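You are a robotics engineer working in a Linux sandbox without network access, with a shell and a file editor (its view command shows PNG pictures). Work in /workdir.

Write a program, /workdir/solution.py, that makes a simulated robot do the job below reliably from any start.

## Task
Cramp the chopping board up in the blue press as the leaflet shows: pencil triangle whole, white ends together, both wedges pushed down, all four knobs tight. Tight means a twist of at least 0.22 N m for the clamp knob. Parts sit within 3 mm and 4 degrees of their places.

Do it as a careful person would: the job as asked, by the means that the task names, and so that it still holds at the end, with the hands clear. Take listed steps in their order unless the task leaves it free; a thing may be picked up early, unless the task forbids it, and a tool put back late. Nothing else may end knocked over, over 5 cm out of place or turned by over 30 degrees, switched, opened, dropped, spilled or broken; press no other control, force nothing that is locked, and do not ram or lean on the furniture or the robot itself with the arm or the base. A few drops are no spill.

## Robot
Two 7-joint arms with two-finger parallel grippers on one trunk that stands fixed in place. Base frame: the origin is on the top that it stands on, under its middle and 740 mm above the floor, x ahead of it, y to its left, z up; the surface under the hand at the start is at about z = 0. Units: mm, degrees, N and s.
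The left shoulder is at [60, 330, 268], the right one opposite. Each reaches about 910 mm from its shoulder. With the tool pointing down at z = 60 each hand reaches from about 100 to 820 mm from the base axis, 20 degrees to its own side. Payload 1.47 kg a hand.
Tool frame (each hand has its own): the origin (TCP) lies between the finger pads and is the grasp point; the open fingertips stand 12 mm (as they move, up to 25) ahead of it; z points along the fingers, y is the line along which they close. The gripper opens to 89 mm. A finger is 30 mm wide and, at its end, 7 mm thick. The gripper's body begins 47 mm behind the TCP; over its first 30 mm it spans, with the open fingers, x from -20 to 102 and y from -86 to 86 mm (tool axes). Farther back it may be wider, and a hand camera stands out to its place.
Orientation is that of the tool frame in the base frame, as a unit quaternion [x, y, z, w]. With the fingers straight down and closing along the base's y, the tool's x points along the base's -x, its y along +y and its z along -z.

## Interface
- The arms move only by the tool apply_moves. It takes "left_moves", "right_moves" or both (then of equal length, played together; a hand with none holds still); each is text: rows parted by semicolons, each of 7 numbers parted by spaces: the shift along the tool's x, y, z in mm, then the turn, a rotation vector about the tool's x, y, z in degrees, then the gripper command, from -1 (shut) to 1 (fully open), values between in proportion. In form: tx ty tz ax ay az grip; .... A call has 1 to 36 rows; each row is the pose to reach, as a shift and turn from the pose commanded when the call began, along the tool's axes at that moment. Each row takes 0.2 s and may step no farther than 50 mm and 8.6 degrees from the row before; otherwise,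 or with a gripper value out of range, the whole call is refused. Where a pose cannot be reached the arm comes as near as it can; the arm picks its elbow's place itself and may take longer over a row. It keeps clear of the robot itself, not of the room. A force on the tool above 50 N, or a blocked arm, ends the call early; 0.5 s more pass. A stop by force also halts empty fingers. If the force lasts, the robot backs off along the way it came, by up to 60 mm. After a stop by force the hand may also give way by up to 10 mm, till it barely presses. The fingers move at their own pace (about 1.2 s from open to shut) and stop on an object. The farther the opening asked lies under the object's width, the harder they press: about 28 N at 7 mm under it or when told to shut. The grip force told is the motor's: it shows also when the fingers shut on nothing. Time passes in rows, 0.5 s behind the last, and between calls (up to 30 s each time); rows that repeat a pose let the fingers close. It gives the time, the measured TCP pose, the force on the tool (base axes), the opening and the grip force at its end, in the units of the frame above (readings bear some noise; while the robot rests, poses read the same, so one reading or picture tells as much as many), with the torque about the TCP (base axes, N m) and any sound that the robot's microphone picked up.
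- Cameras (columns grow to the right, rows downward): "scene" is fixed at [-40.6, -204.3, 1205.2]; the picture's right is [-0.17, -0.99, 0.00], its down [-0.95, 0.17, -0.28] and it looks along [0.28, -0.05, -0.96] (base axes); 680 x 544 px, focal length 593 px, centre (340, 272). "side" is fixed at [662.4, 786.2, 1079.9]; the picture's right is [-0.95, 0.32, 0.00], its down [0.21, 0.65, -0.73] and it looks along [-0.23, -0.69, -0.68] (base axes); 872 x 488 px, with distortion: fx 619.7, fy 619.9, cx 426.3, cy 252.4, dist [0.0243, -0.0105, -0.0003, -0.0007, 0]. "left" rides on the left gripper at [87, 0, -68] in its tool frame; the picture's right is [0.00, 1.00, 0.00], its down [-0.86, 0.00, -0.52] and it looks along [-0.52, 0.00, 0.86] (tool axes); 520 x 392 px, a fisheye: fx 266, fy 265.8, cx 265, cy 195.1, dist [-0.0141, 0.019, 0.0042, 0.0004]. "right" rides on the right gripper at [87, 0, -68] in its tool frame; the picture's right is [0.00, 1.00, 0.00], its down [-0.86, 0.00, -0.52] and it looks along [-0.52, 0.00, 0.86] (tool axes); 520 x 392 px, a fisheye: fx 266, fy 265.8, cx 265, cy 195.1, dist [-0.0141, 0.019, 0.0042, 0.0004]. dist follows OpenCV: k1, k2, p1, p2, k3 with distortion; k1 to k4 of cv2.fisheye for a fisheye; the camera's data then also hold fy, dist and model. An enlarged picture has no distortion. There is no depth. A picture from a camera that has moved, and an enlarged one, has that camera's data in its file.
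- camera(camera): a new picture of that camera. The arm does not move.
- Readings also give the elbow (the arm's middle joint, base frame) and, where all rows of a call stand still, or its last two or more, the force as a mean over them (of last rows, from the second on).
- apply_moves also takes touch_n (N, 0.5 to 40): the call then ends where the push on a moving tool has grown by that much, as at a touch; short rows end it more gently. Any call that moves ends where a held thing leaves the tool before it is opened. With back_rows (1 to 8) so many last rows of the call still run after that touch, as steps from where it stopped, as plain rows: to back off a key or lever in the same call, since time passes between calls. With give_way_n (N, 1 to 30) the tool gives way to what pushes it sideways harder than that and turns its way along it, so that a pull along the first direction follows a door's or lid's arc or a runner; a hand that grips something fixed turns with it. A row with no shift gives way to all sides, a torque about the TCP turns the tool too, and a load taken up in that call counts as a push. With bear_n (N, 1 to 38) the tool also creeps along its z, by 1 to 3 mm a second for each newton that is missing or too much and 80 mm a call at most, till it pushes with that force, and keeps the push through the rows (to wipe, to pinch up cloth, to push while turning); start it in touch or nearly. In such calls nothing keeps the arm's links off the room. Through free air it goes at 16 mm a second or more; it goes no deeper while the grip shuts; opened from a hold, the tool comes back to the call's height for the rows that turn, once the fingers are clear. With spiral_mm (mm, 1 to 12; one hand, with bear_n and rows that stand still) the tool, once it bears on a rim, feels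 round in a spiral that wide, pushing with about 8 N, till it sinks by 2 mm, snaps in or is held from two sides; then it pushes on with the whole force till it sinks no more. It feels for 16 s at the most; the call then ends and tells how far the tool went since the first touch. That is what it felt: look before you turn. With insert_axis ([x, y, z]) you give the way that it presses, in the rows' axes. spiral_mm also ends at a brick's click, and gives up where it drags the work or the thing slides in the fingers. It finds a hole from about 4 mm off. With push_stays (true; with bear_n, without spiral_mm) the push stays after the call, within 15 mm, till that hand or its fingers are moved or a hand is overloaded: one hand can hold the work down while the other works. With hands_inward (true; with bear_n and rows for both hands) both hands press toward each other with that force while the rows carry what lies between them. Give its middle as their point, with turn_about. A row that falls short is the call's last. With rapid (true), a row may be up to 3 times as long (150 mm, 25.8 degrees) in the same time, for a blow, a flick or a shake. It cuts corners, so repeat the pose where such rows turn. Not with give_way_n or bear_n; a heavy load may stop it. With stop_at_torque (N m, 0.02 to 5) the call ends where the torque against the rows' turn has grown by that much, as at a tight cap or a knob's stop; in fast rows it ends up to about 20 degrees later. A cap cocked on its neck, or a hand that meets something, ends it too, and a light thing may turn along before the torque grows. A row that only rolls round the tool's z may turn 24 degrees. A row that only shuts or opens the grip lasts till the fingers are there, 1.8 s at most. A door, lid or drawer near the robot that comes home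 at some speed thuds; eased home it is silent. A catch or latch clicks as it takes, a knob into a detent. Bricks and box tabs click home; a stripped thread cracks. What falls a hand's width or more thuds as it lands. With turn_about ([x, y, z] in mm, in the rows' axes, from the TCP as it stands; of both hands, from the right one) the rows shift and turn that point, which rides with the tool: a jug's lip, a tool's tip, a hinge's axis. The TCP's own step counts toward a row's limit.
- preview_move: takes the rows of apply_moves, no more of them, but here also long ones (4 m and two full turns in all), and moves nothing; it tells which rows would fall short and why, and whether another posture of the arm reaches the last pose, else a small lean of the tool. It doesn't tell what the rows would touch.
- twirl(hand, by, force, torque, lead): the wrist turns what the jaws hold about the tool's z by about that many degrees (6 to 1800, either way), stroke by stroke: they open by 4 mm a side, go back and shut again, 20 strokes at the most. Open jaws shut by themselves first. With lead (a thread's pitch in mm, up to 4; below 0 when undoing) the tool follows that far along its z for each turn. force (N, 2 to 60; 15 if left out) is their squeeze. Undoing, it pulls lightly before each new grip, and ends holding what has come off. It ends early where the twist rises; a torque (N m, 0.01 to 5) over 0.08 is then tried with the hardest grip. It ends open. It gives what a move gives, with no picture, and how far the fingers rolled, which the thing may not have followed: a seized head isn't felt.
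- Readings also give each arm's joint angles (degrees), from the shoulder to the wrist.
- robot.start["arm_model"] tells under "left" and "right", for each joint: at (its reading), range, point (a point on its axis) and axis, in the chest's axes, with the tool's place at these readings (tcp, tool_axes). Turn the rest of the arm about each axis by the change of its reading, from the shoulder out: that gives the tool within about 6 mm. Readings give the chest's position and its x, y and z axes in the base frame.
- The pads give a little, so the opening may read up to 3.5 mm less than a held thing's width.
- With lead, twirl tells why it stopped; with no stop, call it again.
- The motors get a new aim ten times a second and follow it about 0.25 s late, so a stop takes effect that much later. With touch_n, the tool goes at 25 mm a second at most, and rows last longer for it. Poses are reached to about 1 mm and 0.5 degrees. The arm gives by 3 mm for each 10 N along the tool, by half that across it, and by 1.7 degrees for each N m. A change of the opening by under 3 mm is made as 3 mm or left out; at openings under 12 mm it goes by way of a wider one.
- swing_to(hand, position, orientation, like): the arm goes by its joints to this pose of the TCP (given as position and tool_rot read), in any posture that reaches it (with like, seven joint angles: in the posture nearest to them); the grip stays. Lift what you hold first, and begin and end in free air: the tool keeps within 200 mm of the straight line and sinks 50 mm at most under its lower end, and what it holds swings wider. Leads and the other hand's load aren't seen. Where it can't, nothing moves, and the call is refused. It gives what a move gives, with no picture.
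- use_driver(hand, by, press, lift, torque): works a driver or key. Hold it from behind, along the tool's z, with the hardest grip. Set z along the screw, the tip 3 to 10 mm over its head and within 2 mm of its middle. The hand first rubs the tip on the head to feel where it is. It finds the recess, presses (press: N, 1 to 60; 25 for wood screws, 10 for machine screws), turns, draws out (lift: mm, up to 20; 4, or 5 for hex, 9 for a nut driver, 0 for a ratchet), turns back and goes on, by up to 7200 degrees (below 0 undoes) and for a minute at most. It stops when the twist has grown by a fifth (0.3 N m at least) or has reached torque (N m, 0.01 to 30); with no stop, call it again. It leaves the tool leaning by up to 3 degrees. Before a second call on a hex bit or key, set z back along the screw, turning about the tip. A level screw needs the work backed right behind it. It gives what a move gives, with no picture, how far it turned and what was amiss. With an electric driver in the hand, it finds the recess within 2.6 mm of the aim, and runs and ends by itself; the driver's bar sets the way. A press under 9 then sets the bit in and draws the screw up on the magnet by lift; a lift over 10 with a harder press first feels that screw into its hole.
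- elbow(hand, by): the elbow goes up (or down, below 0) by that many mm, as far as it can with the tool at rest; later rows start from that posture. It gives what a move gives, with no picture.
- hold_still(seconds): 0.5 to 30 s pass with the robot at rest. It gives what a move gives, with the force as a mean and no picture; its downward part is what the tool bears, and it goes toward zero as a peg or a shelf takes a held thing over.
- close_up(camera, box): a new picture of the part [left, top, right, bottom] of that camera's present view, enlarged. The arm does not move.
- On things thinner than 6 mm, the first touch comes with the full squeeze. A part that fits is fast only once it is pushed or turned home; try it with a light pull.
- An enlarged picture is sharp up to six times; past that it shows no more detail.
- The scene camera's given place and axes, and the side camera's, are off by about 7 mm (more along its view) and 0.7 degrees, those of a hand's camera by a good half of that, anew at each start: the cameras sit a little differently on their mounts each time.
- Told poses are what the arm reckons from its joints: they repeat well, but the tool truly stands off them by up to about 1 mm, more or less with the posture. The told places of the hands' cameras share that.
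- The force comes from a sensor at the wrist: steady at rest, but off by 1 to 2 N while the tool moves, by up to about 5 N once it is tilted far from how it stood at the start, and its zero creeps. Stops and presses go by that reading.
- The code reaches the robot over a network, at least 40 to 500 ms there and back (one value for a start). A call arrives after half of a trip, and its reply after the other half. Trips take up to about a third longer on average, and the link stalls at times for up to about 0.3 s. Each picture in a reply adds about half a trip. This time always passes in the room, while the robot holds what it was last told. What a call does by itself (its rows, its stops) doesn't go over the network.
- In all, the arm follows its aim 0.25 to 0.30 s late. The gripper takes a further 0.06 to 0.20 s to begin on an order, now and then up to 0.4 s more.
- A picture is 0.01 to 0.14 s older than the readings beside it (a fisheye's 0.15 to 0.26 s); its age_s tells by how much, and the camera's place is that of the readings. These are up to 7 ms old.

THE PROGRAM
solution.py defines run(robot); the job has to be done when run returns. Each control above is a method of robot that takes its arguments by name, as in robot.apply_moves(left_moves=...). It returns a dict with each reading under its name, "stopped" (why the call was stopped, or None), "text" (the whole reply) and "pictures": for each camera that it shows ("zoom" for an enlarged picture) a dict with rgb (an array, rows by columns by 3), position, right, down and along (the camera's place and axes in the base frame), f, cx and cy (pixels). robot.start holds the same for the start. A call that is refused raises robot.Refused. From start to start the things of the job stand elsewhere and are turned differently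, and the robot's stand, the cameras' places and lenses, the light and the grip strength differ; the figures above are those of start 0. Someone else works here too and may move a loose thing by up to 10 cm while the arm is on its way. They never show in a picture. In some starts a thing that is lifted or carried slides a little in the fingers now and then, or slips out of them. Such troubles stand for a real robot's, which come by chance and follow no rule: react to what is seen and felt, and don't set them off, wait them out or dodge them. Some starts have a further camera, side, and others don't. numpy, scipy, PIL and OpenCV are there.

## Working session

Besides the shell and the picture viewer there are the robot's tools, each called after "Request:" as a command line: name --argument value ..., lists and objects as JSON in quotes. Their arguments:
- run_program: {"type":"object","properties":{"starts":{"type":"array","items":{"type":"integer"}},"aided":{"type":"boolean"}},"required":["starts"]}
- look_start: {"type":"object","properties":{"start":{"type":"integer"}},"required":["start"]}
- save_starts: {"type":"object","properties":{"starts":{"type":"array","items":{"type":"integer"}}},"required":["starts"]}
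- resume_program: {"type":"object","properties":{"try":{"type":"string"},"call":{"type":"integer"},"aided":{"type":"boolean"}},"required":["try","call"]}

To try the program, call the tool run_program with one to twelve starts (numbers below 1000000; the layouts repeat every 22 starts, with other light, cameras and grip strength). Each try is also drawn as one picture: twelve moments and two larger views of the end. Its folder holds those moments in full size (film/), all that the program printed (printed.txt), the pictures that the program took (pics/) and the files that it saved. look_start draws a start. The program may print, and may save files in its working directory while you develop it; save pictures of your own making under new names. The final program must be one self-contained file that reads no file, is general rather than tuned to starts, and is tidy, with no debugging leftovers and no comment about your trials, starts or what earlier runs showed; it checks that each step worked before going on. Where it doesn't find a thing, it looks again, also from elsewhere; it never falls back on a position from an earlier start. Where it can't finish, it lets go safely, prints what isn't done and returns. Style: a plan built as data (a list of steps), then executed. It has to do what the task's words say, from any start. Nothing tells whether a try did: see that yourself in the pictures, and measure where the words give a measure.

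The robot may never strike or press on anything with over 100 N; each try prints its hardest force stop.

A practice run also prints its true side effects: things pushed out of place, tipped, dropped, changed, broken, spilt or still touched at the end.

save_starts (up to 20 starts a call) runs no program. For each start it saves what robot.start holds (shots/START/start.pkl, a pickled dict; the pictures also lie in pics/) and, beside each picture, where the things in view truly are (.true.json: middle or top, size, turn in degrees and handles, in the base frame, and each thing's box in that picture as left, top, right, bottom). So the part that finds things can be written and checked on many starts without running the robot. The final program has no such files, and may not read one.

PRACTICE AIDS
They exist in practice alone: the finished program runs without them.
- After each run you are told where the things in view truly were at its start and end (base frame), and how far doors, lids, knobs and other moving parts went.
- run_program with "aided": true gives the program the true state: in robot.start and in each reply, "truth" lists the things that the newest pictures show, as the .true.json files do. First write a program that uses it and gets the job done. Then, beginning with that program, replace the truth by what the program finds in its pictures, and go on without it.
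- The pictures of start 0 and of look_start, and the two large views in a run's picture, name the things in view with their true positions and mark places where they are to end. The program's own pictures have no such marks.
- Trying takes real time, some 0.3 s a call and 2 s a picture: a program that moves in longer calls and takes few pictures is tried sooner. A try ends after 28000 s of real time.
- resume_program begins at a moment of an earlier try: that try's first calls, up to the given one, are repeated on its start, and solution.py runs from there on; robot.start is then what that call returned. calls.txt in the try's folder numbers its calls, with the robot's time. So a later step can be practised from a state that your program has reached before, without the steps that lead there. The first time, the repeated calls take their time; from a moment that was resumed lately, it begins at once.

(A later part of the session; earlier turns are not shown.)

```bash
cd /workdir; cat src/b_see.py
```

```text
# ---------------------------------------------------------------- seeing

class Eye:
    """What is known of one hand's camera: how it sits on its mount, and how it shows the bench's colour."""

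    def __init__(self):
        self.mount, self.calibrated, self.tint = np.eye(4), False, None

    def learn_tint(self, views):
        grid = np.stack(np.meshgrid(np.arange(120, 700, 8), np.arange(-850, 350, 8), 0), -1).reshape(-1, 3)
        tints = np.concatenate([view.sample(view.tint, grid[view.shows(grid)]) for view in views])
        self.tint = np.median(tints, axis=0)
        for reach in (0.1, 0.06, 0.04):
            self.tint = tints[norm(tints - self.tint, axis=1) < reach].mean(0)


class View:
    """One picture of a hand's fisheye camera."""

    def __init__(self, picture, eye, tool, opening):
        self.eye, self.tool = eye, tool
        self.rgb = picture["rgb"].astype(np.float32)
        self.focal = np.array([picture["f"], picture.get("fy", picture["f"])])
        self.centre = np.array([picture["cx"], picture["cy"]]) - 0.5
        self.bend = np.r_[np.array(picture["dist"], float)[3::-1], 1.0]
        u, _, v = np.linalg.svd(np.array([picture["right"], picture["down"], picture["along"]], float).T)
        self.told = pose(picture["position"])
        self.told[:3, :3] = u @ v
        self.smooth = cv2.GaussianBlur(self.rgb, (0, 0), 0.6)
        logs = np.log(cv2.GaussianBlur(self.rgb, (0, 0), 1.0) + 4)
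        self.light, self.tint = logs.mean(2), logs[..., :2] - logs[..., 1:]
        self.free = self.free_of_hand(opening)
        self.colours = {}

    @property
    def at(self):
        return self.told @ self.eye.mount

    def lens(self, points):
        """The pixels of points that are given in the camera's frame."""
        off = norm(points[..., :2], axis=-1) + 1e-9
        angle = np.arctan2(off, points[..., 2]).clip(0, 1.5)
        return points[..., :2] * (angle * np.polyval(self.bend, angle ** 2) / off)[..., None] * self.focal + self.centre

    def pixels(self, points):
        return self.lens(moved(inv(self.at), points))

    def free_of_hand(self, opening):
        rows, columns = self.light.shape
        y, x = np.mgrid[:rows, :columns]
        free = (np.hypot(x - self.centre[0], y - self.centre[1]) < 1.08 * self.focal[0]) & (y < 0.885 * rows)
        free &= (x > 2) & (x < columns - 3) & (y > 2)
        hand = np.zeros((rows, columns), np.uint8)
        for prism in gripper(opening).fingers.prisms:
            hull = cv2.convexHull(np.int32(self.pixels(moved(self.tool, prism.reshape(-1, 3)))))
            cv2.fillConvexPoly(hand, hull, 1)
        hand[int(0.83 * rows):, :columns // 2 - 40] = hand[int(0.83 * rows):, columns // 2 + 40:] = 1
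        margin = 9 if self.eye.calibrated else 29
        return np.float32(free & (cv2.dilate(hand, np.ones((margin, margin), np.uint8)) == 0))

    @staticmethod
    def read(image, pixels):
        """The image's values at any array of pixels."""
        spots = np.float32(pixels).reshape(-1, 2)
        padded = np.vstack([spots, np.zeros((1000 - len(spots) % 1000, 2), np.float32)]).reshape(-1, 1000, 2)
        values = cv2.remap(image, padded, None, cv2.INTER_LINEAR)
        return values.reshape(-1, *image.shape[2:])[:len(spots)].reshape(pixels.shape[:-1] + image.shape[2:])

    def sample(self, image, points):
        return self.read(image, self.pixels(points))

    def shows(self, points):
        return self.sample(self.free, points) > 0.99

    def colour(self, kind):
        """For each pixel, from 0 to 1, how much it looks like that kind of thing."""
        if not self.colours:
            red, yellow = np.moveaxis(self.tint - self.eye.tint.astype(np.float32), 2, 0)
            bench = np.float32((np.hypot(red, yellow) < 0.07) & (self.free > 0))
            weight = bench
            for _ in range(3):
                total, count = (cv2.resize(cv2.GaussianBlur(cv2.resize(image, None, fx=0.125, fy=0.125,
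                                                                       interpolation=cv2.INTER_AREA), (0, 0), 5),
                                           self.light.shape[::-1]) for image in (self.light * weight, weight))
                usual = np.percentile(self.light[bench > 0] if bench.any() else self.light, 40)
                light = self.light - (total + 0.01 * usual) / (count + 0.01)
                weight = np.float32(bench * (np.abs(light + 0.1) < 0.25))
            grey = ramp(np.hypot(red + 0.25, yellow + 0.18), 0.14, 0.07)
            brass = ramp(yellow - np.abs(red), 0.25, 0.4)
            self.colours = {
                "press": ramp(-red, 0.22, 0.33) * ramp(-yellow, 0.08, 0.2) * (1 - 0.7 * grey),
                "leaflet": ramp(np.hypot(red + 0.23, yellow + 0.1), 0.2, 0.13) * ramp(light, 0.15, 0.35),
                "rack": ramp(light, -0.15, -0.45),
                "strip": ramp(-red, 0.22, 0.4) * ramp(yellow, -0.12, 0.0),
                "wedge": ramp(red, 0.25, 0.42),
                "bar": ramp(red + 0.6 * yellow, 0.06, 0.14) * ramp(red, 0.36, 0.26) * ramp(red, 0, 0.06)
                       * ramp(light, 0.35, 0.2),
                "knob": np.maximum(grey * ramp(light, 0.3, 0.1), brass),
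                "brass": brass,
                "stave": ramp(light, 0.15, 0.33) * ramp(np.abs(red + 0.05), 0.33, 0.26),
            }
        return np.float32(self.colours[kind])


def outline(shape, view, at, blockers):
    """Short pieces of the shape's edges that the view shows.

    Returns their middles and directions in the shape's frame, their weights, which side should be
    the brighter one, and the share of the outline that lies in the picture.
    """
    to_camera = inv(view.at) @ at
    eye = inv(to_camera)[:3, 3]
    first, last, normal_a, normal_b = shape.edges.transpose(1, 0, 2)
    sight = unit(eye - (first + last) / 2)
    facing_a, facing_b = (normal_a * sight).sum(1), (normal_b * sight).sum(1)
    crease = (facing_a > 0) & (facing_b > 0) & ((normal_a * normal_b).sum(1) < 0.6)
    used = np.flatnonzero(crease | ((facing_a > 0) != (facing_b > 0)))
    lengths = norm(view.lens(moved(to_camera, first[used])) - view.lens(moved(to_camera, last[used])), axis=1)
    counts = np.clip(np.round(lengths / 7), 1, 60).astype(int)
    edge = np.repeat(used, counts)
    share = np.concatenate([(np.arange(count) + 0.5) / count for count in counts])[:, None]
    middles, directions = first[edge] + share * (last - first)[edge], unit(last - first)[edge]
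    up_a, up_b = normal_a[edge] @ at[2, :3], normal_b[edge] @ at[2, :3]
    underside = (np.minimum(up_a, up_b) < -0.7) & (moved(at, middles)[:, 2] < BAR_TOP)
    weights = np.where(underside, 0.25, 1.0) * np.repeat(np.minimum(lengths / counts / 7, 1), counts)
    brighter = np.where((up_a > up_b)[:, None], -normal_b[edge], -normal_a[edge])
    brighter *= (crease[edge] & (np.abs(up_a - up_b) > 0.6))[:, None]
    open_to_eye = ~shape.hides(middles, eye)
    points = moved(at, middles)
    shown = open_to_eye & view.shows(points)
    for blocker in blockers:
        to_blocker = inv(blocker.at)
        shown &= ~blocker.shape.hides(moved(to_blocker, points), moved(to_blocker, view.at[:3, 3]))
    seen = weights[shown].sum() / max(weights[open_to_eye].sum(), 1e-6)
    return middles[shown], directions[shown], weights[shown], brighter[shown], seen


def find_edges(view, to_camera, pieces, span):
    """Looks across each piece for the picture's edge; returns its pixel, the way across and its contrast."""
    middles, directions, _, brighter, _ = pieces
    pixels = view.lens(moved(to_camera, middles))
    along = unit(view.lens(moved(to_camera, middles + 0.3 * directions)) - pixels)
    across = along[:, ::-1] * (1, -1)
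    side = np.sign(((view.lens(moved(to_camera, middles + 0.3 * brighter)) - pixels) * across).sum(1))
    steps = np.arange(-2 * span - 1.5, 2 * span + 1.51, 0.5)
    line = pixels[:, None] + steps[:, None] * across[:, None]
    profile = np.mean([view.read(view.smooth, line + k * along[:, None]) for k in (-2, -0.7, 0.7, 2)], axis=0)
    change, steps = profile[:, 3:] - profile[:, :-3], steps[:-3] + 0.75
    contrast = norm(change, axis=2) / (norm(profile, axis=2).mean(1, keepdims=True) + 20)
    contrast *= np.where(side[:, None] * change.sum(2) < 0, 0.3, 1)
    peaks = (contrast[:, 1:-1] >= contrast[:, :-2]) & (contrast[:, 1:-1] >= contrast[:, 2:])
    best = 1 + np.argmax(peaks * contrast[:, 1:-1] * np.exp(-0.5 * (steps[1:-1] / span) ** 2), axis=1)
    before, peak, after = (contrast[np.arange(len(best)), best + k] for k in (-1, 0, 1))
    fine = np.clip(0.25 * (after - before) / (np.abs(2 * peak - before - after) + 1e-9), -0.25, 0.25)
    return pixels + (steps[best] + fine)[:, None] * across, across, peak * peaks.any(1)


Fit = namedtuple("Fit", "values support seen")


def align(shape, views, placing, spreads, spans, blockers=()):
    """Fits a shape's edges to the views.

    placing(values, view) gives the shape's pose for that view; spreads tell how far each value may be off.
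    """
    values, spreads = np.zeros(len(spreads)), np.array(spreads, float)
    support = seen = 0.0
    for span in spans:
        marks = []
        for view in views:
            at = placing(values, view)
            pieces = outline(shape, view, at, blockers)
            seen = max(seen, pieces[4])
            if len(pieces[0]) > 2:
                marks.append((view, inv(view.at), pieces[0], pieces[2], *find_edges(view, inv(view.at) @ at, pieces, span)))
        if not marks:
            return Fit(values, 0.0, 0.0)

        def misses(trial):
            return np.concatenate([((view.lens(moved(to_camera @ placing(trial, view), middles)) - found) * across).sum(1)
                                   for view, to_camera, middles, _, found, across, _ in marks])
        weights, contrast = (np.concatenate([mark[k] for mark in marks]) for k in (3, 6))
        miss = misses(values)
        slopes = np.array([(misses(values + 0.01 * step) - miss) / 0.01 for step in np.eye(len(values))]).T
        change = np.zeros(len(values))
        for scale in (span, 0.6 * span, 0.4 * span, 0.3 * span, 0.3 * span):
            trust = weights * contrast ** 2 / (contrast ** 2 + 0.04 ** 2) / (1 + ((miss + slopes @ change) / scale) ** 2)
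            change = -np.linalg.solve(slopes.T @ (slopes * trust[:, None]) + np.diag(spreads ** -2),
                                      slopes.T @ (trust * miss) + values / spreads ** 2)
        values = values + change
        support = np.average(ramp(np.abs(miss + slopes @ change), 1.6, 0.6) * ramp(contrast, 0.015, 0.05), weights=weights)
    return Fit(values, support, seen)


def likeness(kind, shape, at, views, blockers=()):
    """From -1 to 1: how much more the shape's place looks like that kind than its surroundings do."""
    scores, weights = [], []
    points, normals = moved(at, shape.skin), shape.skin_normals @ at[:3, :3].T
    inner = moved(at, shape.skin * (1 - 5 / shape.size))
    for view in views:
        eye = view.at[:3, 3]
        facing = (unit(eye - points) * normals).sum(1).clip(0) * (normals[:, 2] > (0.5 if kind in ("stave", "bar") else -1))
        weight = facing * view.shows(inner)
        for blocker in blockers:
            weight = weight * ~blocker.shape.hides(moved(inv(blocker.at), points), moved(inv(blocker.at), eye))
        if weight.sum() > 0.25 * facing.sum():
            body = np.zeros(view.light.shape, np.uint8)
            for prism in (shape.prisms if len(shape.prisms) > 1 else
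                          [shape.skin[np.abs(shape.skin[:, 0] - x) < 30] for x in np.arange(-180, 181, 45)]):
                if prism.size:
                    cv2.fillConvexPoly(body, cv2.convexHull(np.int32(view.pixels(moved(at, prism.reshape(-1, 3))) + 0.5)), 1)
            ring = cv2.dilate(body, np.ones((11, 11), np.uint8)) > cv2.dilate(body, np.ones((3, 3), np.uint8))
            colour = view.colour(kind)
            around = np.average(colour[ring], weights=view.free[ring] + 1e-6) if ring.any() else 0
            scores.append(np.average(view.sample(colour, inner), weights=weight) - around)
            weights.append(weight.sum() / norm(eye - at[:3, 3]) ** 2)
    return np.average(scores, weights=weights) if scores else None


CELL = 2.5


def plan_view(kind, views, area, height, blockers=()):
    """The kind's colour as seen from straight above, on a level at that height, and how well each cell is seen."""
    x, y = np.meshgrid(np.arange(*area[0], CELL), np.arange(*area[1], CELL), indexing="ij")
    points = np.stack([x, y, np.full(x.shape, height)], -1)
    total, count = np.zeros(x.shape, np.float32), np.zeros(x.shape, np.float32)
    for view in views:
        eye, pixels = view.at[:3, 3], view.pixels(points)
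        weight = view.read(view.free, pixels) * ((eye[2] - height) / norm(points - eye, axis=-1)) ** 8
        for blocker in blockers:
            weight *= ~blocker.shape.hides(moved(inv(blocker.at), points.reshape(-1, 3)),
                                           moved(inv(blocker.at), eye)).reshape(x.shape)
        total += weight * view.read(view.colour(kind), pixels)
        count += weight
    return total / (count + 0.003)


def spot(image, area, patches, yaws, most, apart):
    """The best places of a pattern in a plan view, as (score, x, y, yaw).

    The pattern is a list of patches (x range, y range, weight); a patch counts with its mean.
    """
    reach = int(max(np.hypot(np.abs(xs).max(), np.abs(ys).max()) for xs, ys, _ in patches) / CELL) + 2
    i, j = np.mgrid[-reach:reach + 1, -reach:reach + 1] * CELL
    scores = []
    for yaw in np.radians(yaws):
        x, y = i * np.cos(yaw) + j * np.sin(yaw), j * np.cos(yaw) - i * np.sin(yaw)
        pattern = np.zeros(x.shape, np.float32)
        for xs, ys, weight in patches:
            inside = np.prod([ramp(v - low, -2, 2) * ramp(high - v, -2, 2) for v, (low, high) in ((x, xs), (y, ys))], axis=0)
            pattern += weight * inside / inside.sum()
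        scores.append(cv2.filter2D(image, -1, pattern, borderType=cv2.BORDER_CONSTANT))
    best, yaw_index = np.max(scores, axis=0), np.argmax(scores, axis=0)
    i, j = np.indices(best.shape) * CELL
    found = []
    for _ in range(most):
        peak = np.unravel_index(best.argmax(), best.shape)
        yaw = yaws[yaw_index[peak]]
        found.append((best[peak], area[0][0] + i[peak], area[1][0] + j[peak], yaw))
        c, s, di, dj = np.cos(np.radians(yaw)), np.sin(np.radians(yaw)), i - i[peak], j - j[peak]
        best = np.where((np.abs(di * c + dj * s) < apart[0]) & (np.abs(dj * c - di * s) < apart[1]), -9, best)
    return found


def rectangle(length, width):
    """The pattern of a rectangle that stands out from what is around it."""
    a, b = length / 2, width / 2
    ends = min(0.25, 0.1 + 0.15 * width / length)
    return [((-a, a), (-b, b), 1.0),
            ((-a, a), (b + 2, b + 10), ends - 0.5), ((-a, a), (-b - 10, -b - 2), ends - 0.5),
            ((a + 2, a + 10), (-b, b), -ends), ((-a - 10, -a - 2), (-b, b), -ends)]


def settle(shape, at, views, spans=(5, 3, 2, 1.5), blockers=(), free=False):
    """Refines a pose by its edges: on its level, or freely. Returns the pose and the fit."""
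    def placing(values, _):
        shift, turn = (values[:3], values[3:]) if free else ((*values[:2], 0), (0, 0, values[2]))
        return pose(at[:3, 3] + shift, turn) @ pose(-at[:3, 3]) @ at
    turn = 300 / max(shape.radius, 20)
    fit = align(shape, views, placing, (10, 10, 10, turn, turn, turn) if free else (10, 10, turn), spans, blockers)
    return placing(fit.values, None), fit


def pencil_match(at, views):
    """How well the marks on a stave's top agree with each stave of the board, as it lies and turned end for end."""
    x, y = np.meshgrid(np.arange(-80, 80.1, 1.5), np.arange(-12, 12.1, 1.5), indexing="ij")
    points = moved(at, np.stack([x, y, np.full(x.shape, 10.0)], -1))
    ends = [moved(at, [(side * along, across, 10) for along in (102, 104, 106) for across in (-8, 0, 8)]) for side in (-1, 1)]
    total, count, whiteness = np.zeros(x.shape), np.full(x.shape, 1e-20), np.zeros((2, 2))
    for view in views:
        weight = norm(view.at[:3, 3] - at[:3, 3]) ** -6
        light, shown = np.float32(np.log(view.sample(view.smooth, points).mean(-1) + 4)), view.shows(points)
        paper = cv2.blur(cv2.dilate(light * shown, np.ones((9, 9), np.uint8)), (5, 5))
        total += weight * shown * (paper - light).clip(0, 1)
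        count += weight * shown
        for k, end in enumerate(ends):
            if view.shows(end).all():
                whiteness[k] += weight * np.array([-view.sample(view.tint, end).sum(-1).mean() + view.eye.tint.sum(), 1])
    shown = count > 1e-19
    dark = (total / count)[shown]
    white = ramp(whiteness[:, 0] / (whiteness[:, 1] + 1e-25), 0.1, 0.3) - 0.5 * (whiteness[:, 1] > 0)
    scores = np.zeros((len(STAVES), 2))
    for (k, place), (way, sign) in itertools.product(enumerate(STAVE_PLACES), enumerate((1, -1))):
        spots, nearest = np.stack([sign * x, sign * y + place], -1)[shown], np.inf
        for a, b in zip(PENCIL_TRIANGLE, np.roll(PENCIL_TRIANGLE, 1, axis=0)):
            share = ((spots - a) @ (b - a) / ((b - a) @ (b - a))).clip(0, 1)
            nearest = np.minimum(nearest, norm(spots - a - share[:, None] * (b - a), axis=1))
        line = np.exp(-0.5 * (nearest / 2.5) ** 2)
        if len(dark) > 50:
            scores[k, way] = unit(dark - dark.mean()) @ unit(line - line.mean()) + 0.2 * sign * (white[0] - white[1])
    return scores


def calibrate(eye, views, press, blockers=()):
    """Finds how the camera sits on its mount from views of the press; returns the press's pose and the fit."""
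    def mount_of(values):
        return pose(values[3:6], values[6:])

    def press_of(values):
        return flat(press[0, 3] + values[0], press[1, 3] + values[1], 0, yaw_of(press) + values[2])

    def placing(values, view):
        return view.at @ inv(view.told @ mount_of(values)) @ press_of(values)
    fit = align(PRESS, views, placing, (10, 10, 2, 4, 4, 6, 0.5, 0.5, 0.5), (7, 5, 4, 3, 2, 1.5, 1.5), blockers)
    eye.mount, eye.calibrated = mount_of(fit.values), True
    return press_of(fit.values), fit
```

```bash
cd /workdir; cat src/c_bench.py src/d_arm.py
```

```text
# ---------------------------------------------------------------- the bench

WHOLE_AREA = ((0, 800), (-1000, 450))
GOOD_FIT = 0.52
ODD_RESTS = {"stave": [turned(x=180), turned(x=90)], "strip": [turned(x=90)], "bar": [turned(x=90)],
             "wedge": [turned(y=94.8), turned(y=90) @ turned(z=90), turned(x=180)],
             "knob": [turned(y=90), turned(y=72), turned(x=180)]}


def around(point, reach):
    return tuple((value - reach, value + reach) for value in point[:2])


class Bench:
    """Where the press, the leaflet, the rack and the parts are, as far as they have been seen."""

    def __init__(self):
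        self.press = Thing("press", "press", PRESS)
        self.leaflet = Thing("leaflet", "leaflet", LEAFLET)
        self.rack = Thing("rack", "rack", RACK)
        self.staves = [Thing(f"stave {k + 1}", "stave", shape) for k, shape in enumerate(STAVES)]
        self.parts = self.staves + [
            Thing(kind, kind, shape) for kind, shape, count in
            (("strip", STRIP, 2), ("wedge", WEDGE, 2), ("bar", BAR, 2), ("knob", KNOB, 4)) for _ in range(count)]
        self.border = None

    def things(self, without=None):
        return [thing for thing in [self.press, self.leaflet, self.rack] + COLUMNS + self.parts
                if thing.at is not None and thing is not without]

    def near(self, at, reach, without=None):
        return [thing for thing in self.things(without)
                if norm(thing.at[:2, 3] - at[:2, 3]) < reach + thing.shape.radius]

    def find_press(self, views):
        image = plan_view("press", views, WHOLE_AREA, 20)
        score, x, y, yaw = spot(image, WHOLE_AREA, rectangle(*PRESS.size[:2]), np.arange(-90, 90, 2), 1, (99, 99))[0]
        if score < 0.5:
            raise Trouble("the press is not in sight")
        self.press.at, _ = settle(PRESS, flat(x, y, 0, yaw) @ flat(-7.5), views, (9, 7, 5, 3, 2))

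    def find_leaflet(self, views):
        foot = [((3, 25), (-205, 205), 1.0), ((-25, -3), (-205, 205), -0.6),
                ((-5, 8), (220, 240), -0.2), ((-5, 8), (-240, -220), -0.2)]
        image = plan_view("leaflet", views, WHOLE_AREA, 0, [self.press])
        score, x, y, yaw = spot(image, WHOLE_AREA, foot, np.arange(-60, 61, 2), 1, (99, 99))[0]
        if score < 0.3:
            raise Trouble("the leaflet is not in sight")
        self.leaflet.at, _ = settle(SHEET, flat(x, y, 0, yaw), views, (9, 7, 5, 3, 2))

    def find_rack(self, views):
        slots = [((-24, 24), (side * 17.5, side * 27.5), 0.5) for side in (-1, 1)]
        teeth = [((-24, 24), (-15, 15), -0.5), ((-24, 24), (30, 41), -0.25), ((-24, 24), (-41, -30), -0.25)]
        pattern = [(xs, sorted(ys), weight) for xs, ys, weight in slots + teeth]
        image = plan_view("rack", views, WHOLE_AREA, 28, [self.press, self.leaflet])
        best = GOOD_FIT
        for score, x, y, yaw in spot(image, WHOLE_AREA, pattern, np.arange(0, 180, 10), 4, (30, 30)):
            at, fit = settle(RACK, flat(x, y, 0, yaw), views, (3, 2, 1.5))
            if score > 0.3 and fit.support > best:
                best, self.rack.at = fit.support, at

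    def judge(self, part, at, views, spans=(5, 3, 2, 1.5), free=False):
        """Fits the part near that pose; returns a score, the pose, and the share of it that is in sight."""
        blockers = self.near(at, part.shape.radius + 120, part)
        at, fit = settle(part.shape, at, views, spans, blockers, free)
        like = likeness(part.kind, part.shape, at, views, blockers)
        return fit.support * ramp(like or 0, 0, 0.8), at, fit.seen

    def fits_in(self, part, at):
        core = moved(at, 0.5 * part.shape.points)
        return clearance(core, self.near(at, part.shape.radius, part), 1) > 0

    def recognise(self, staves, at, views):
        """Tells by its pencil marks which of the staves lies there, and which way round."""
        at, _ = settle(STAVES[2], at, views, (5, 3))
        scores = pencil_match(at, views)
        k, way = np.unravel_index(scores.argmax(), scores.shape)
        stave = self.staves[k] if scores.max() > 0.65 and self.staves[k] in staves else None
        return stave, at @ flat(yaw=180 * way)

    def sightings(self, parts, views, area, rest, floor, free=False):
        """Places where one of these parts of a kind may be, resting so on that level, as (score, part, pose)."""
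        first = parts[0]
        corners = moved(rest, first.shape.corners)
        length, width, height = np.ptp(corners, axis=0)
        resting = raised(rest, floor - corners[:, 2].min())
        upright, long = tilt_of(rest) < 1, length > 100
        width = 40 if len(parts) > 1 and first.kind == "stave" else width + 2
        image = plan_view(first.kind, views, area, floor + (0.9 if long else 0.75) * height, [self.press, self.leaflet])
        peaks = spot(image, area, rectangle(max(length, 28), width), np.arange(0, 180, 3 if long else 30),
                     2 + sum(part.kind == first.kind for part in self.parts), (max(0.6 * length, 33), max(0.8 * width, 20)))
        turns = (0,) if long or (first.kind == "knob" and upright) else range(0, 180 if upright else 360, 45)
        found = []
        for (score, x, y, yaw), turn in itertools.product(peaks, turns):
            part, at = first, flat(x, y, 0, yaw + turn) @ resting
            if score < 0.25 or not self.fits_in(part, at):
                continue
            if first.kind == "stave" and upright:
                part, at = self.recognise(parts, at, views)
            if part:
                score, at, seen = self.judge(part, at, views, (7, 5, 3, 2, 1.5), free)
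                found.append((score * ramp(seen, 0.2, 0.6), part, at))
        return found

    def take_in(self, sightings, parts):
        for score, part, at in sorted(sightings, key=lambda sighting: -sighting[0]):
            missing = [other for other in parts if other.at is None and other.shape is part.shape]
            if score > GOOD_FIT and missing and self.fits_in(missing[0], at):
                missing[0].at = at

    def find_parts(self, parts, views, area):
        """Looks for those of the parts that are missing, standing on the bench as usual."""
        for kind in dict.fromkeys(part.kind for part in parts):
            missing = [part for part in parts if part.kind == kind and part.at is None]
            if missing:
                self.take_in(self.sightings(missing, views, area, np.eye(4), 0), missing)

    def refresh(self, view):
        """Follows the loose parts that this view shows well; one that is gone is sought nearby."""
        gone = []
        for part in self.parts:
            if part.at is not None and part.place is None and norm(part.at[:3, 3] - view.at[:3, 3]) < 400:
                score, at, seen = self.judge(part, part.at, [view])
                if seen > 0.75 and score > GOOD_FIT:
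                    part.at = at
                elif seen > 0.6 and score < 0.8 * GOOD_FIT:
                    gone.append(part)
        for part in gone:
            part.lose()
        for part in gone:
            self.find_parts([part], [view], around(part.last_seen, 130 + part.shape.radius))

    def mark_border(self):
        """Notes the part of the bench that the things take up: anywhere in it a part can be put down."""
        corners = [moved(thing.at, thing.shape.corners)[:, :2] for thing in self.parts + [self.press] if thing.at is not None]
        self.border = cv2.convexHull(np.float32(np.concatenate(corners)))

    def free_places(self, part, room):
        """Poses of the part on the bench with that much room around it, the nearest first."""
        points = np.stack(np.meshgrid(np.arange(*WHOLE_AREA[0], 25), np.arange(*WHOLE_AREA[1], 25)), -1).reshape(-1, 2)
        start = part.last_seen if part.at is None else part.at[:3, 3]
        for x, y in points[np.argsort(norm(points - start[:2], axis=1))]:
            if cv2.pointPolygonTest(self.border, (float(x), float(y)), True) > 25:
                for yaw in range(0, 360, 45):
                    at = flat(x, y, -part.shape.corners[:, 2].min(), yaw)
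                    inside = all(cv2.pointPolygonTest(self.border, (float(a), float(b)), False) > 0
                                 for a, b, _ in moved(at, part.shape.corners))
                    if inside and clearance(moved(at, part.shape.points), self.things(part), room) >= room:
                        yield at


# ---------------------------------------------------------------- an arm

DOWN = turned(x=180)
WIDE_OPEN = 89.0
SHOULDER_HEIGHT, WRIST_BACK, WRIST_OUT = 268.0, 247.0, 76.0
FOLDED, STRETCHED, MOST_TWIST = 132.0, 642.0, 160.0
CARRY_HEIGHT = 130.0
PARKING_BEARINGS = {"left": 105.0, "right": -55.0}
CAMERA = np.array([87.0, 0.0, -68.0])


class Arm:
    """One arm with its gripper and camera, and what it holds."""

    def __init__(self, robot, side, bench):
        self.robot, self.side, self.bench = robot, side, bench
        self.base, self.eye = ARM_BASES[side], Eye()
        self.handed = 1 if side == "right" else -1
        self.other_shoulder = SHOULDERS["left" if side == "right" else "right"]
        self.held = self.hold = self.held_width = None
        self.read(robot.start)
        self.opening = self.width

    def read(self, reply):
        def reading(name):
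            return np.array(reply[f"{self.side}_{name}"], float)
        self.tool = pose(reading("position"), Rotation.from_quat(reading("tool_rot")).as_rotvec(degrees=True))
        self.force, self.moment, self.joints = reading("force"), reading("moment"), reading("joint angles")
        self.width, self.stopped = float(reading("gripper_width")), reply["stopped"] or ""
        if self.held and self.width < self.held_width - 5:
            part, self.held = self.held, None
            part.last_seen = (self.tool @ self.hold)[:3, 3]
            raise Trouble(f"the {part.name} slipped out of the fingers")

    # -- reach and room

    def polar(self, tool):
        """A tool pose as radius, bearing, height, twist and two angles of lean."""
        offset = tool[:2, 3] - self.base
        bearing = np.degrees(np.arctan2(offset[1], offset[0]))
        local = flat(yaw=-bearing) @ tool @ DOWN
        lean = unit(np.cross((0, 0, 1), local[:3, 2])) * tilt_of(local)
        return np.array([norm(offset), bearing, tool[2, 3], yaw_of(turned(*-lean) @ local), lean[0], lean[1]])

    def from_polar(self, radius, bearing, height, twist, *lean):
        return flat(*self.base, 0, bearing) @ pose((radius, 0, height), (*lean, 0)) @ flat(yaw=twist) @ DOWN

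    def reaches(self, tool):
        wrist = tool[:3, 3] - WRIST_BACK * tool[:3, 2]
        out = norm(wrist[:2] - self.base) - WRIST_OUT
        stretch = np.hypot(out, wrist[2] - SHOULDER_HEIGHT)
        return out > 20 and FOLDED <= stretch <= STRETCHED and abs(self.polar(tool)[3]) <= MOST_TWIST + 0.5

    def room(self, tool, enough, hold=None, part=None):
        """How much room the hand has at that pose, with what it holds."""
        part, hold = part or self.held, self.hold if hold is None else hold
        points = gripper(part.shape.size[1] if part else self.opening).points
        points = moved(tool, np.vstack([points, moved(hold, part.shape.points)]) if part else points)
        return min(clearance(points, self.bench.things(part) + [self.other_shoulder], enough), points[:, 2].min())

    # -- moving

    def order(self, control, **details):
        try:
            self.read(control(**details))
        except self.robot.Refused as refusal:
            raise Trouble(f"the {self.side} arm refused a move: {refusal}") from refusal

    def play(self, rows, **options):
        """Sends rows of shift and turn; tells whether one of the options ended them early."""
        grip = np.clip(2 * self.opening / WIDE_OPEN - 1, -1, 1)
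        text = "; ".join(" ".join(f"{value:.3f}" for value in (*row, grip)) for row in rows)
        self.order(self.robot.apply_moves, **{f"{self.side}_moves": text}, **options)
        if self.stopped and not options:
            raise Trouble(f"the {self.side} arm was stopped: {self.stopped}")
        return bool(self.stopped)

    def follow(self, poses, rest=2, **options):
        for start in range(0, len(poses), 20):
            ways = [inv(self.tool) @ goal for goal in poses[start:start + 20]]
            if self.play([(*way[:3, 3], *turn_of(way)) for way in self.line(np.eye(4), ways[0], 48, 8.4) + ways[1:]
                          + ways[-1:] * rest], **options):
                return True
            short = inv(self.tool) @ poses[start + len(ways) - 1]
            if not options and (norm(short[:3, 3]) > 15 or norm(turn_of(short)) > 6):
                raise Trouble(f"the {self.side} arm fell short of its aim")
        return False

    @staticmethod
    def line(first, last, step, turn=7.5):
        way = inv(first) @ last
        count = int(max(norm(way[:3, 3]) / step, norm(turn_of(way)) / turn)) + 1
        return [between(first, last, (k + 1) / count) for k in range(count)]

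    def move(self, goal, step=30):
        self.follow(self.line(self.tool, goal, step))

    def feel(self, goal, force, step=3):
        """Goes toward the goal slowly; tells whether it touched something on the way."""
        return self.follow(self.line(self.tool, goal, step), touch_n=force)

    def shift(self, way):
        self.play([(*way @ self.tool[:3, :3], 0, 0, 0)] * 2)

    def press(self, goal, most):
        """Pushes straight down to the goal with that force at most, making up for how the arm gives; then eases off."""
        aim, unloaded = self.tool[:3, 3].copy(), self.force
        for _ in range(40):
            way, force = goal[:3, 3] - self.tool[:3, 3], self.force - unloaded
            if way[2] > -0.4 or force[2] > most:
                break
            step = np.r_[0.7 * way[:2] + 0.2 * force[:2], np.clip(way[2], -2.5, -1.4)]
            self.shift(step)
            aim += step
        self.shift(self.tool[:3, 3] - aim)

    def lift(self, by):
        self.move(raised(self.tool, by), 15)

    def arc(self, start, end, height, bulge):
        """A way round the arm's base, no lower than that height, as a list of poses."""
        start, end = start.copy(), end.copy()
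        start[2], end[2] = max(start[2], height), max(end[2], height)
        change = end - start
        length = norm([abs(change[0]) + 3 * abs(bulge), np.radians(change[1]) * max(start[0], end[0]), change[2]])
        count = int(max(length / 38, np.hypot(change[1] + change[3], norm(change[4:]) + 0.5 * abs(change[1])) / 7)) + 1
        poses = []
        for share in np.linspace(0, 1, count + 1):
            radius, *rest = start + share * change
            farthest = WRIST_OUT + np.sqrt(STRETCHED ** 2 - (rest[1] + WRIST_BACK - SHOULDER_HEIGHT) ** 2)
            poses.append(self.from_polar(min(radius + bulge * np.sin(np.pi * share), max(farthest, min(start[0], end[0]))), *rest))
        return poses

    def travel(self, goal, lowest=CARRY_HEIGHT):
        """Goes up, round and down to the goal, on the lowest way that has room."""
        start, end = self.polar(self.tool), self.polar(goal)
        wound = -self.handed * self.joints[6]
        start[3] = wound + wrapped(start[3] - wound)
        best, way = 1.0, None
        for height, bulge in itertools.product((lowest, 170, 230, 340), (0, 70, -70, 150)):
            poses = self.arc(start, end, height, bulge)
            if bulge >= 0 or min(self.polar(tool)[0] for tool in poses) > 220:
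                room = min(self.room(tool, 16) for tool in poses)
                if room > best + 0.5:
                    best, way = room, poses
                if room >= 16:
                    break
        if way is None:
            raise Trouble(f"the {self.side} arm has no clear way")
        stops = [self.tool] + way + [goal]
        self.follow([tool for first, last in zip(stops, stops[1:]) if not np.allclose(first, last, atol=0.02)
                     for tool in self.line(first, last, 45)] or [goal])
        if abs(self.joints[4]) > 35 and tilt_of(goal @ DOWN) < 8:
            self.order(self.robot.elbow, hand=self.side, by=250)

    def approach(self, goal, room=14):
        """Travels to where the hand is as close above the goal as that room allows."""
        for height in range(room, 150, 8):
            if self.room(raised(goal, height), room) >= room:
                break
        self.travel(raised(goal, height))

    def park(self):
        """Goes out of the way, and there back to the plain posture with the elbow up."""
        bearing = PARKING_BEARINGS[self.side]
        parked = self.from_polar(420, bearing, 360, 0, 0, 0)
        if norm(self.tool[:3, 3] - parked[:3, 3]) > 20:
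            self.travel(parked)
        if abs(self.joints[2]) > 30:
            self.order(self.robot.swing_to, hand=self.side, position=parked[:3, 3].tolist(),
                       orientation=Rotation.from_matrix(parked[:3, :3]).as_quat().tolist(),
                       like=[self.handed * bearing, -10, 0, 110, 0, 80, 0])

    def grip(self, opening):
        self.opening = opening
        self.play([np.zeros(6)])

    def let_go(self, margin):
        part, self.held = self.held, None
        part.at = self.tool @ self.hold
        self.grip(min(self.width + margin, WIDE_OPEN))

    def roll(self, angle, step, **options):
        count = int(abs(angle) / step - 1e-6) + 1
        return self.play([(0, 0, 0, 0, 0, angle * (k + 1) / count) for k in range(count)], **options)

    def bear(self, force, seconds=0.6, **options):
        return self.play([np.zeros(6)] * round(5 * seconds), bear_n=force, **options)

    # -- looking

    def look(self):
        picture = self.robot.camera(camera=self.side)["pictures"][self.side]
        return View(picture, self.eye, self.tool, self.width)

    @staticmethod
    def viewpoint(x, y, height, yaw, pitch):
        """The tool pose that puts the camera at that place."""
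        return flat(x, y, height, yaw) @ DOWN @ turned(y=pitch) @ pose(-CAMERA)

    def look_at(self, point, yaw, height=230):
        """Takes a picture from above that point, or from as near to that as the arm can."""
        self.opening = WIDE_OPEN
        inward = unit(self.base - point[:2])
        for back, up, turn in itertools.product((0, 50, -50, 110, 180), (0, 70, 150), (0, 180, 90, -90)):
            tool = self.viewpoint(*(point[:2] + back * inward), height + up, yaw + turn, 20)
            if self.reaches(tool) and self.room(tool, 20) >= 20:
                self.travel(tool)
                return self.look()
        raise Trouble(f"the {self.side} hand can't look there")

    def check_hold(self):
        """Sees how the held part lies in the fingers now."""
        view, pads = self.look(), pose((0, 0, fingertip(self.width) - 6))

        def refit(hold):
            def placing(values, _):
                return self.tool @ pads @ pose(values[:3], (0, values[3], values[4])) @ inv(pads) @ hold
            fit = align(self.held.shape, [view], placing, (1, 0.3, 2, 1.5, 0.3), (6, 4, 3, 2, 1.5, 1.5))
            return fit.support, inv(self.tool) @ placing(fit.values, view)
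        support, hold = refit(self.hold)
        if support < 0.65:
            slides = [pose((dx, 0, dz)) @ pads @ turned(y=pitch) @ inv(pads) @ self.hold
                      for dx, dz, pitch in itertools.product((-7, 0, 7), (0, 6), (-8, 0, 8))]
            support, hold = max([(support + 0.12, hold)] + [refit(slid) for slid in slides], key=lambda found: found[0])
        if support < 0.5:
            raise Trouble(f"the {self.held.name} is not seen in the fingers")
        self.hold = hold

    def carrying(self, at):
        """The tool pose that puts the held part at that pose."""
        return at @ inv(self.hold)

    def held_at(self):
        return self.tool @ self.hold
```

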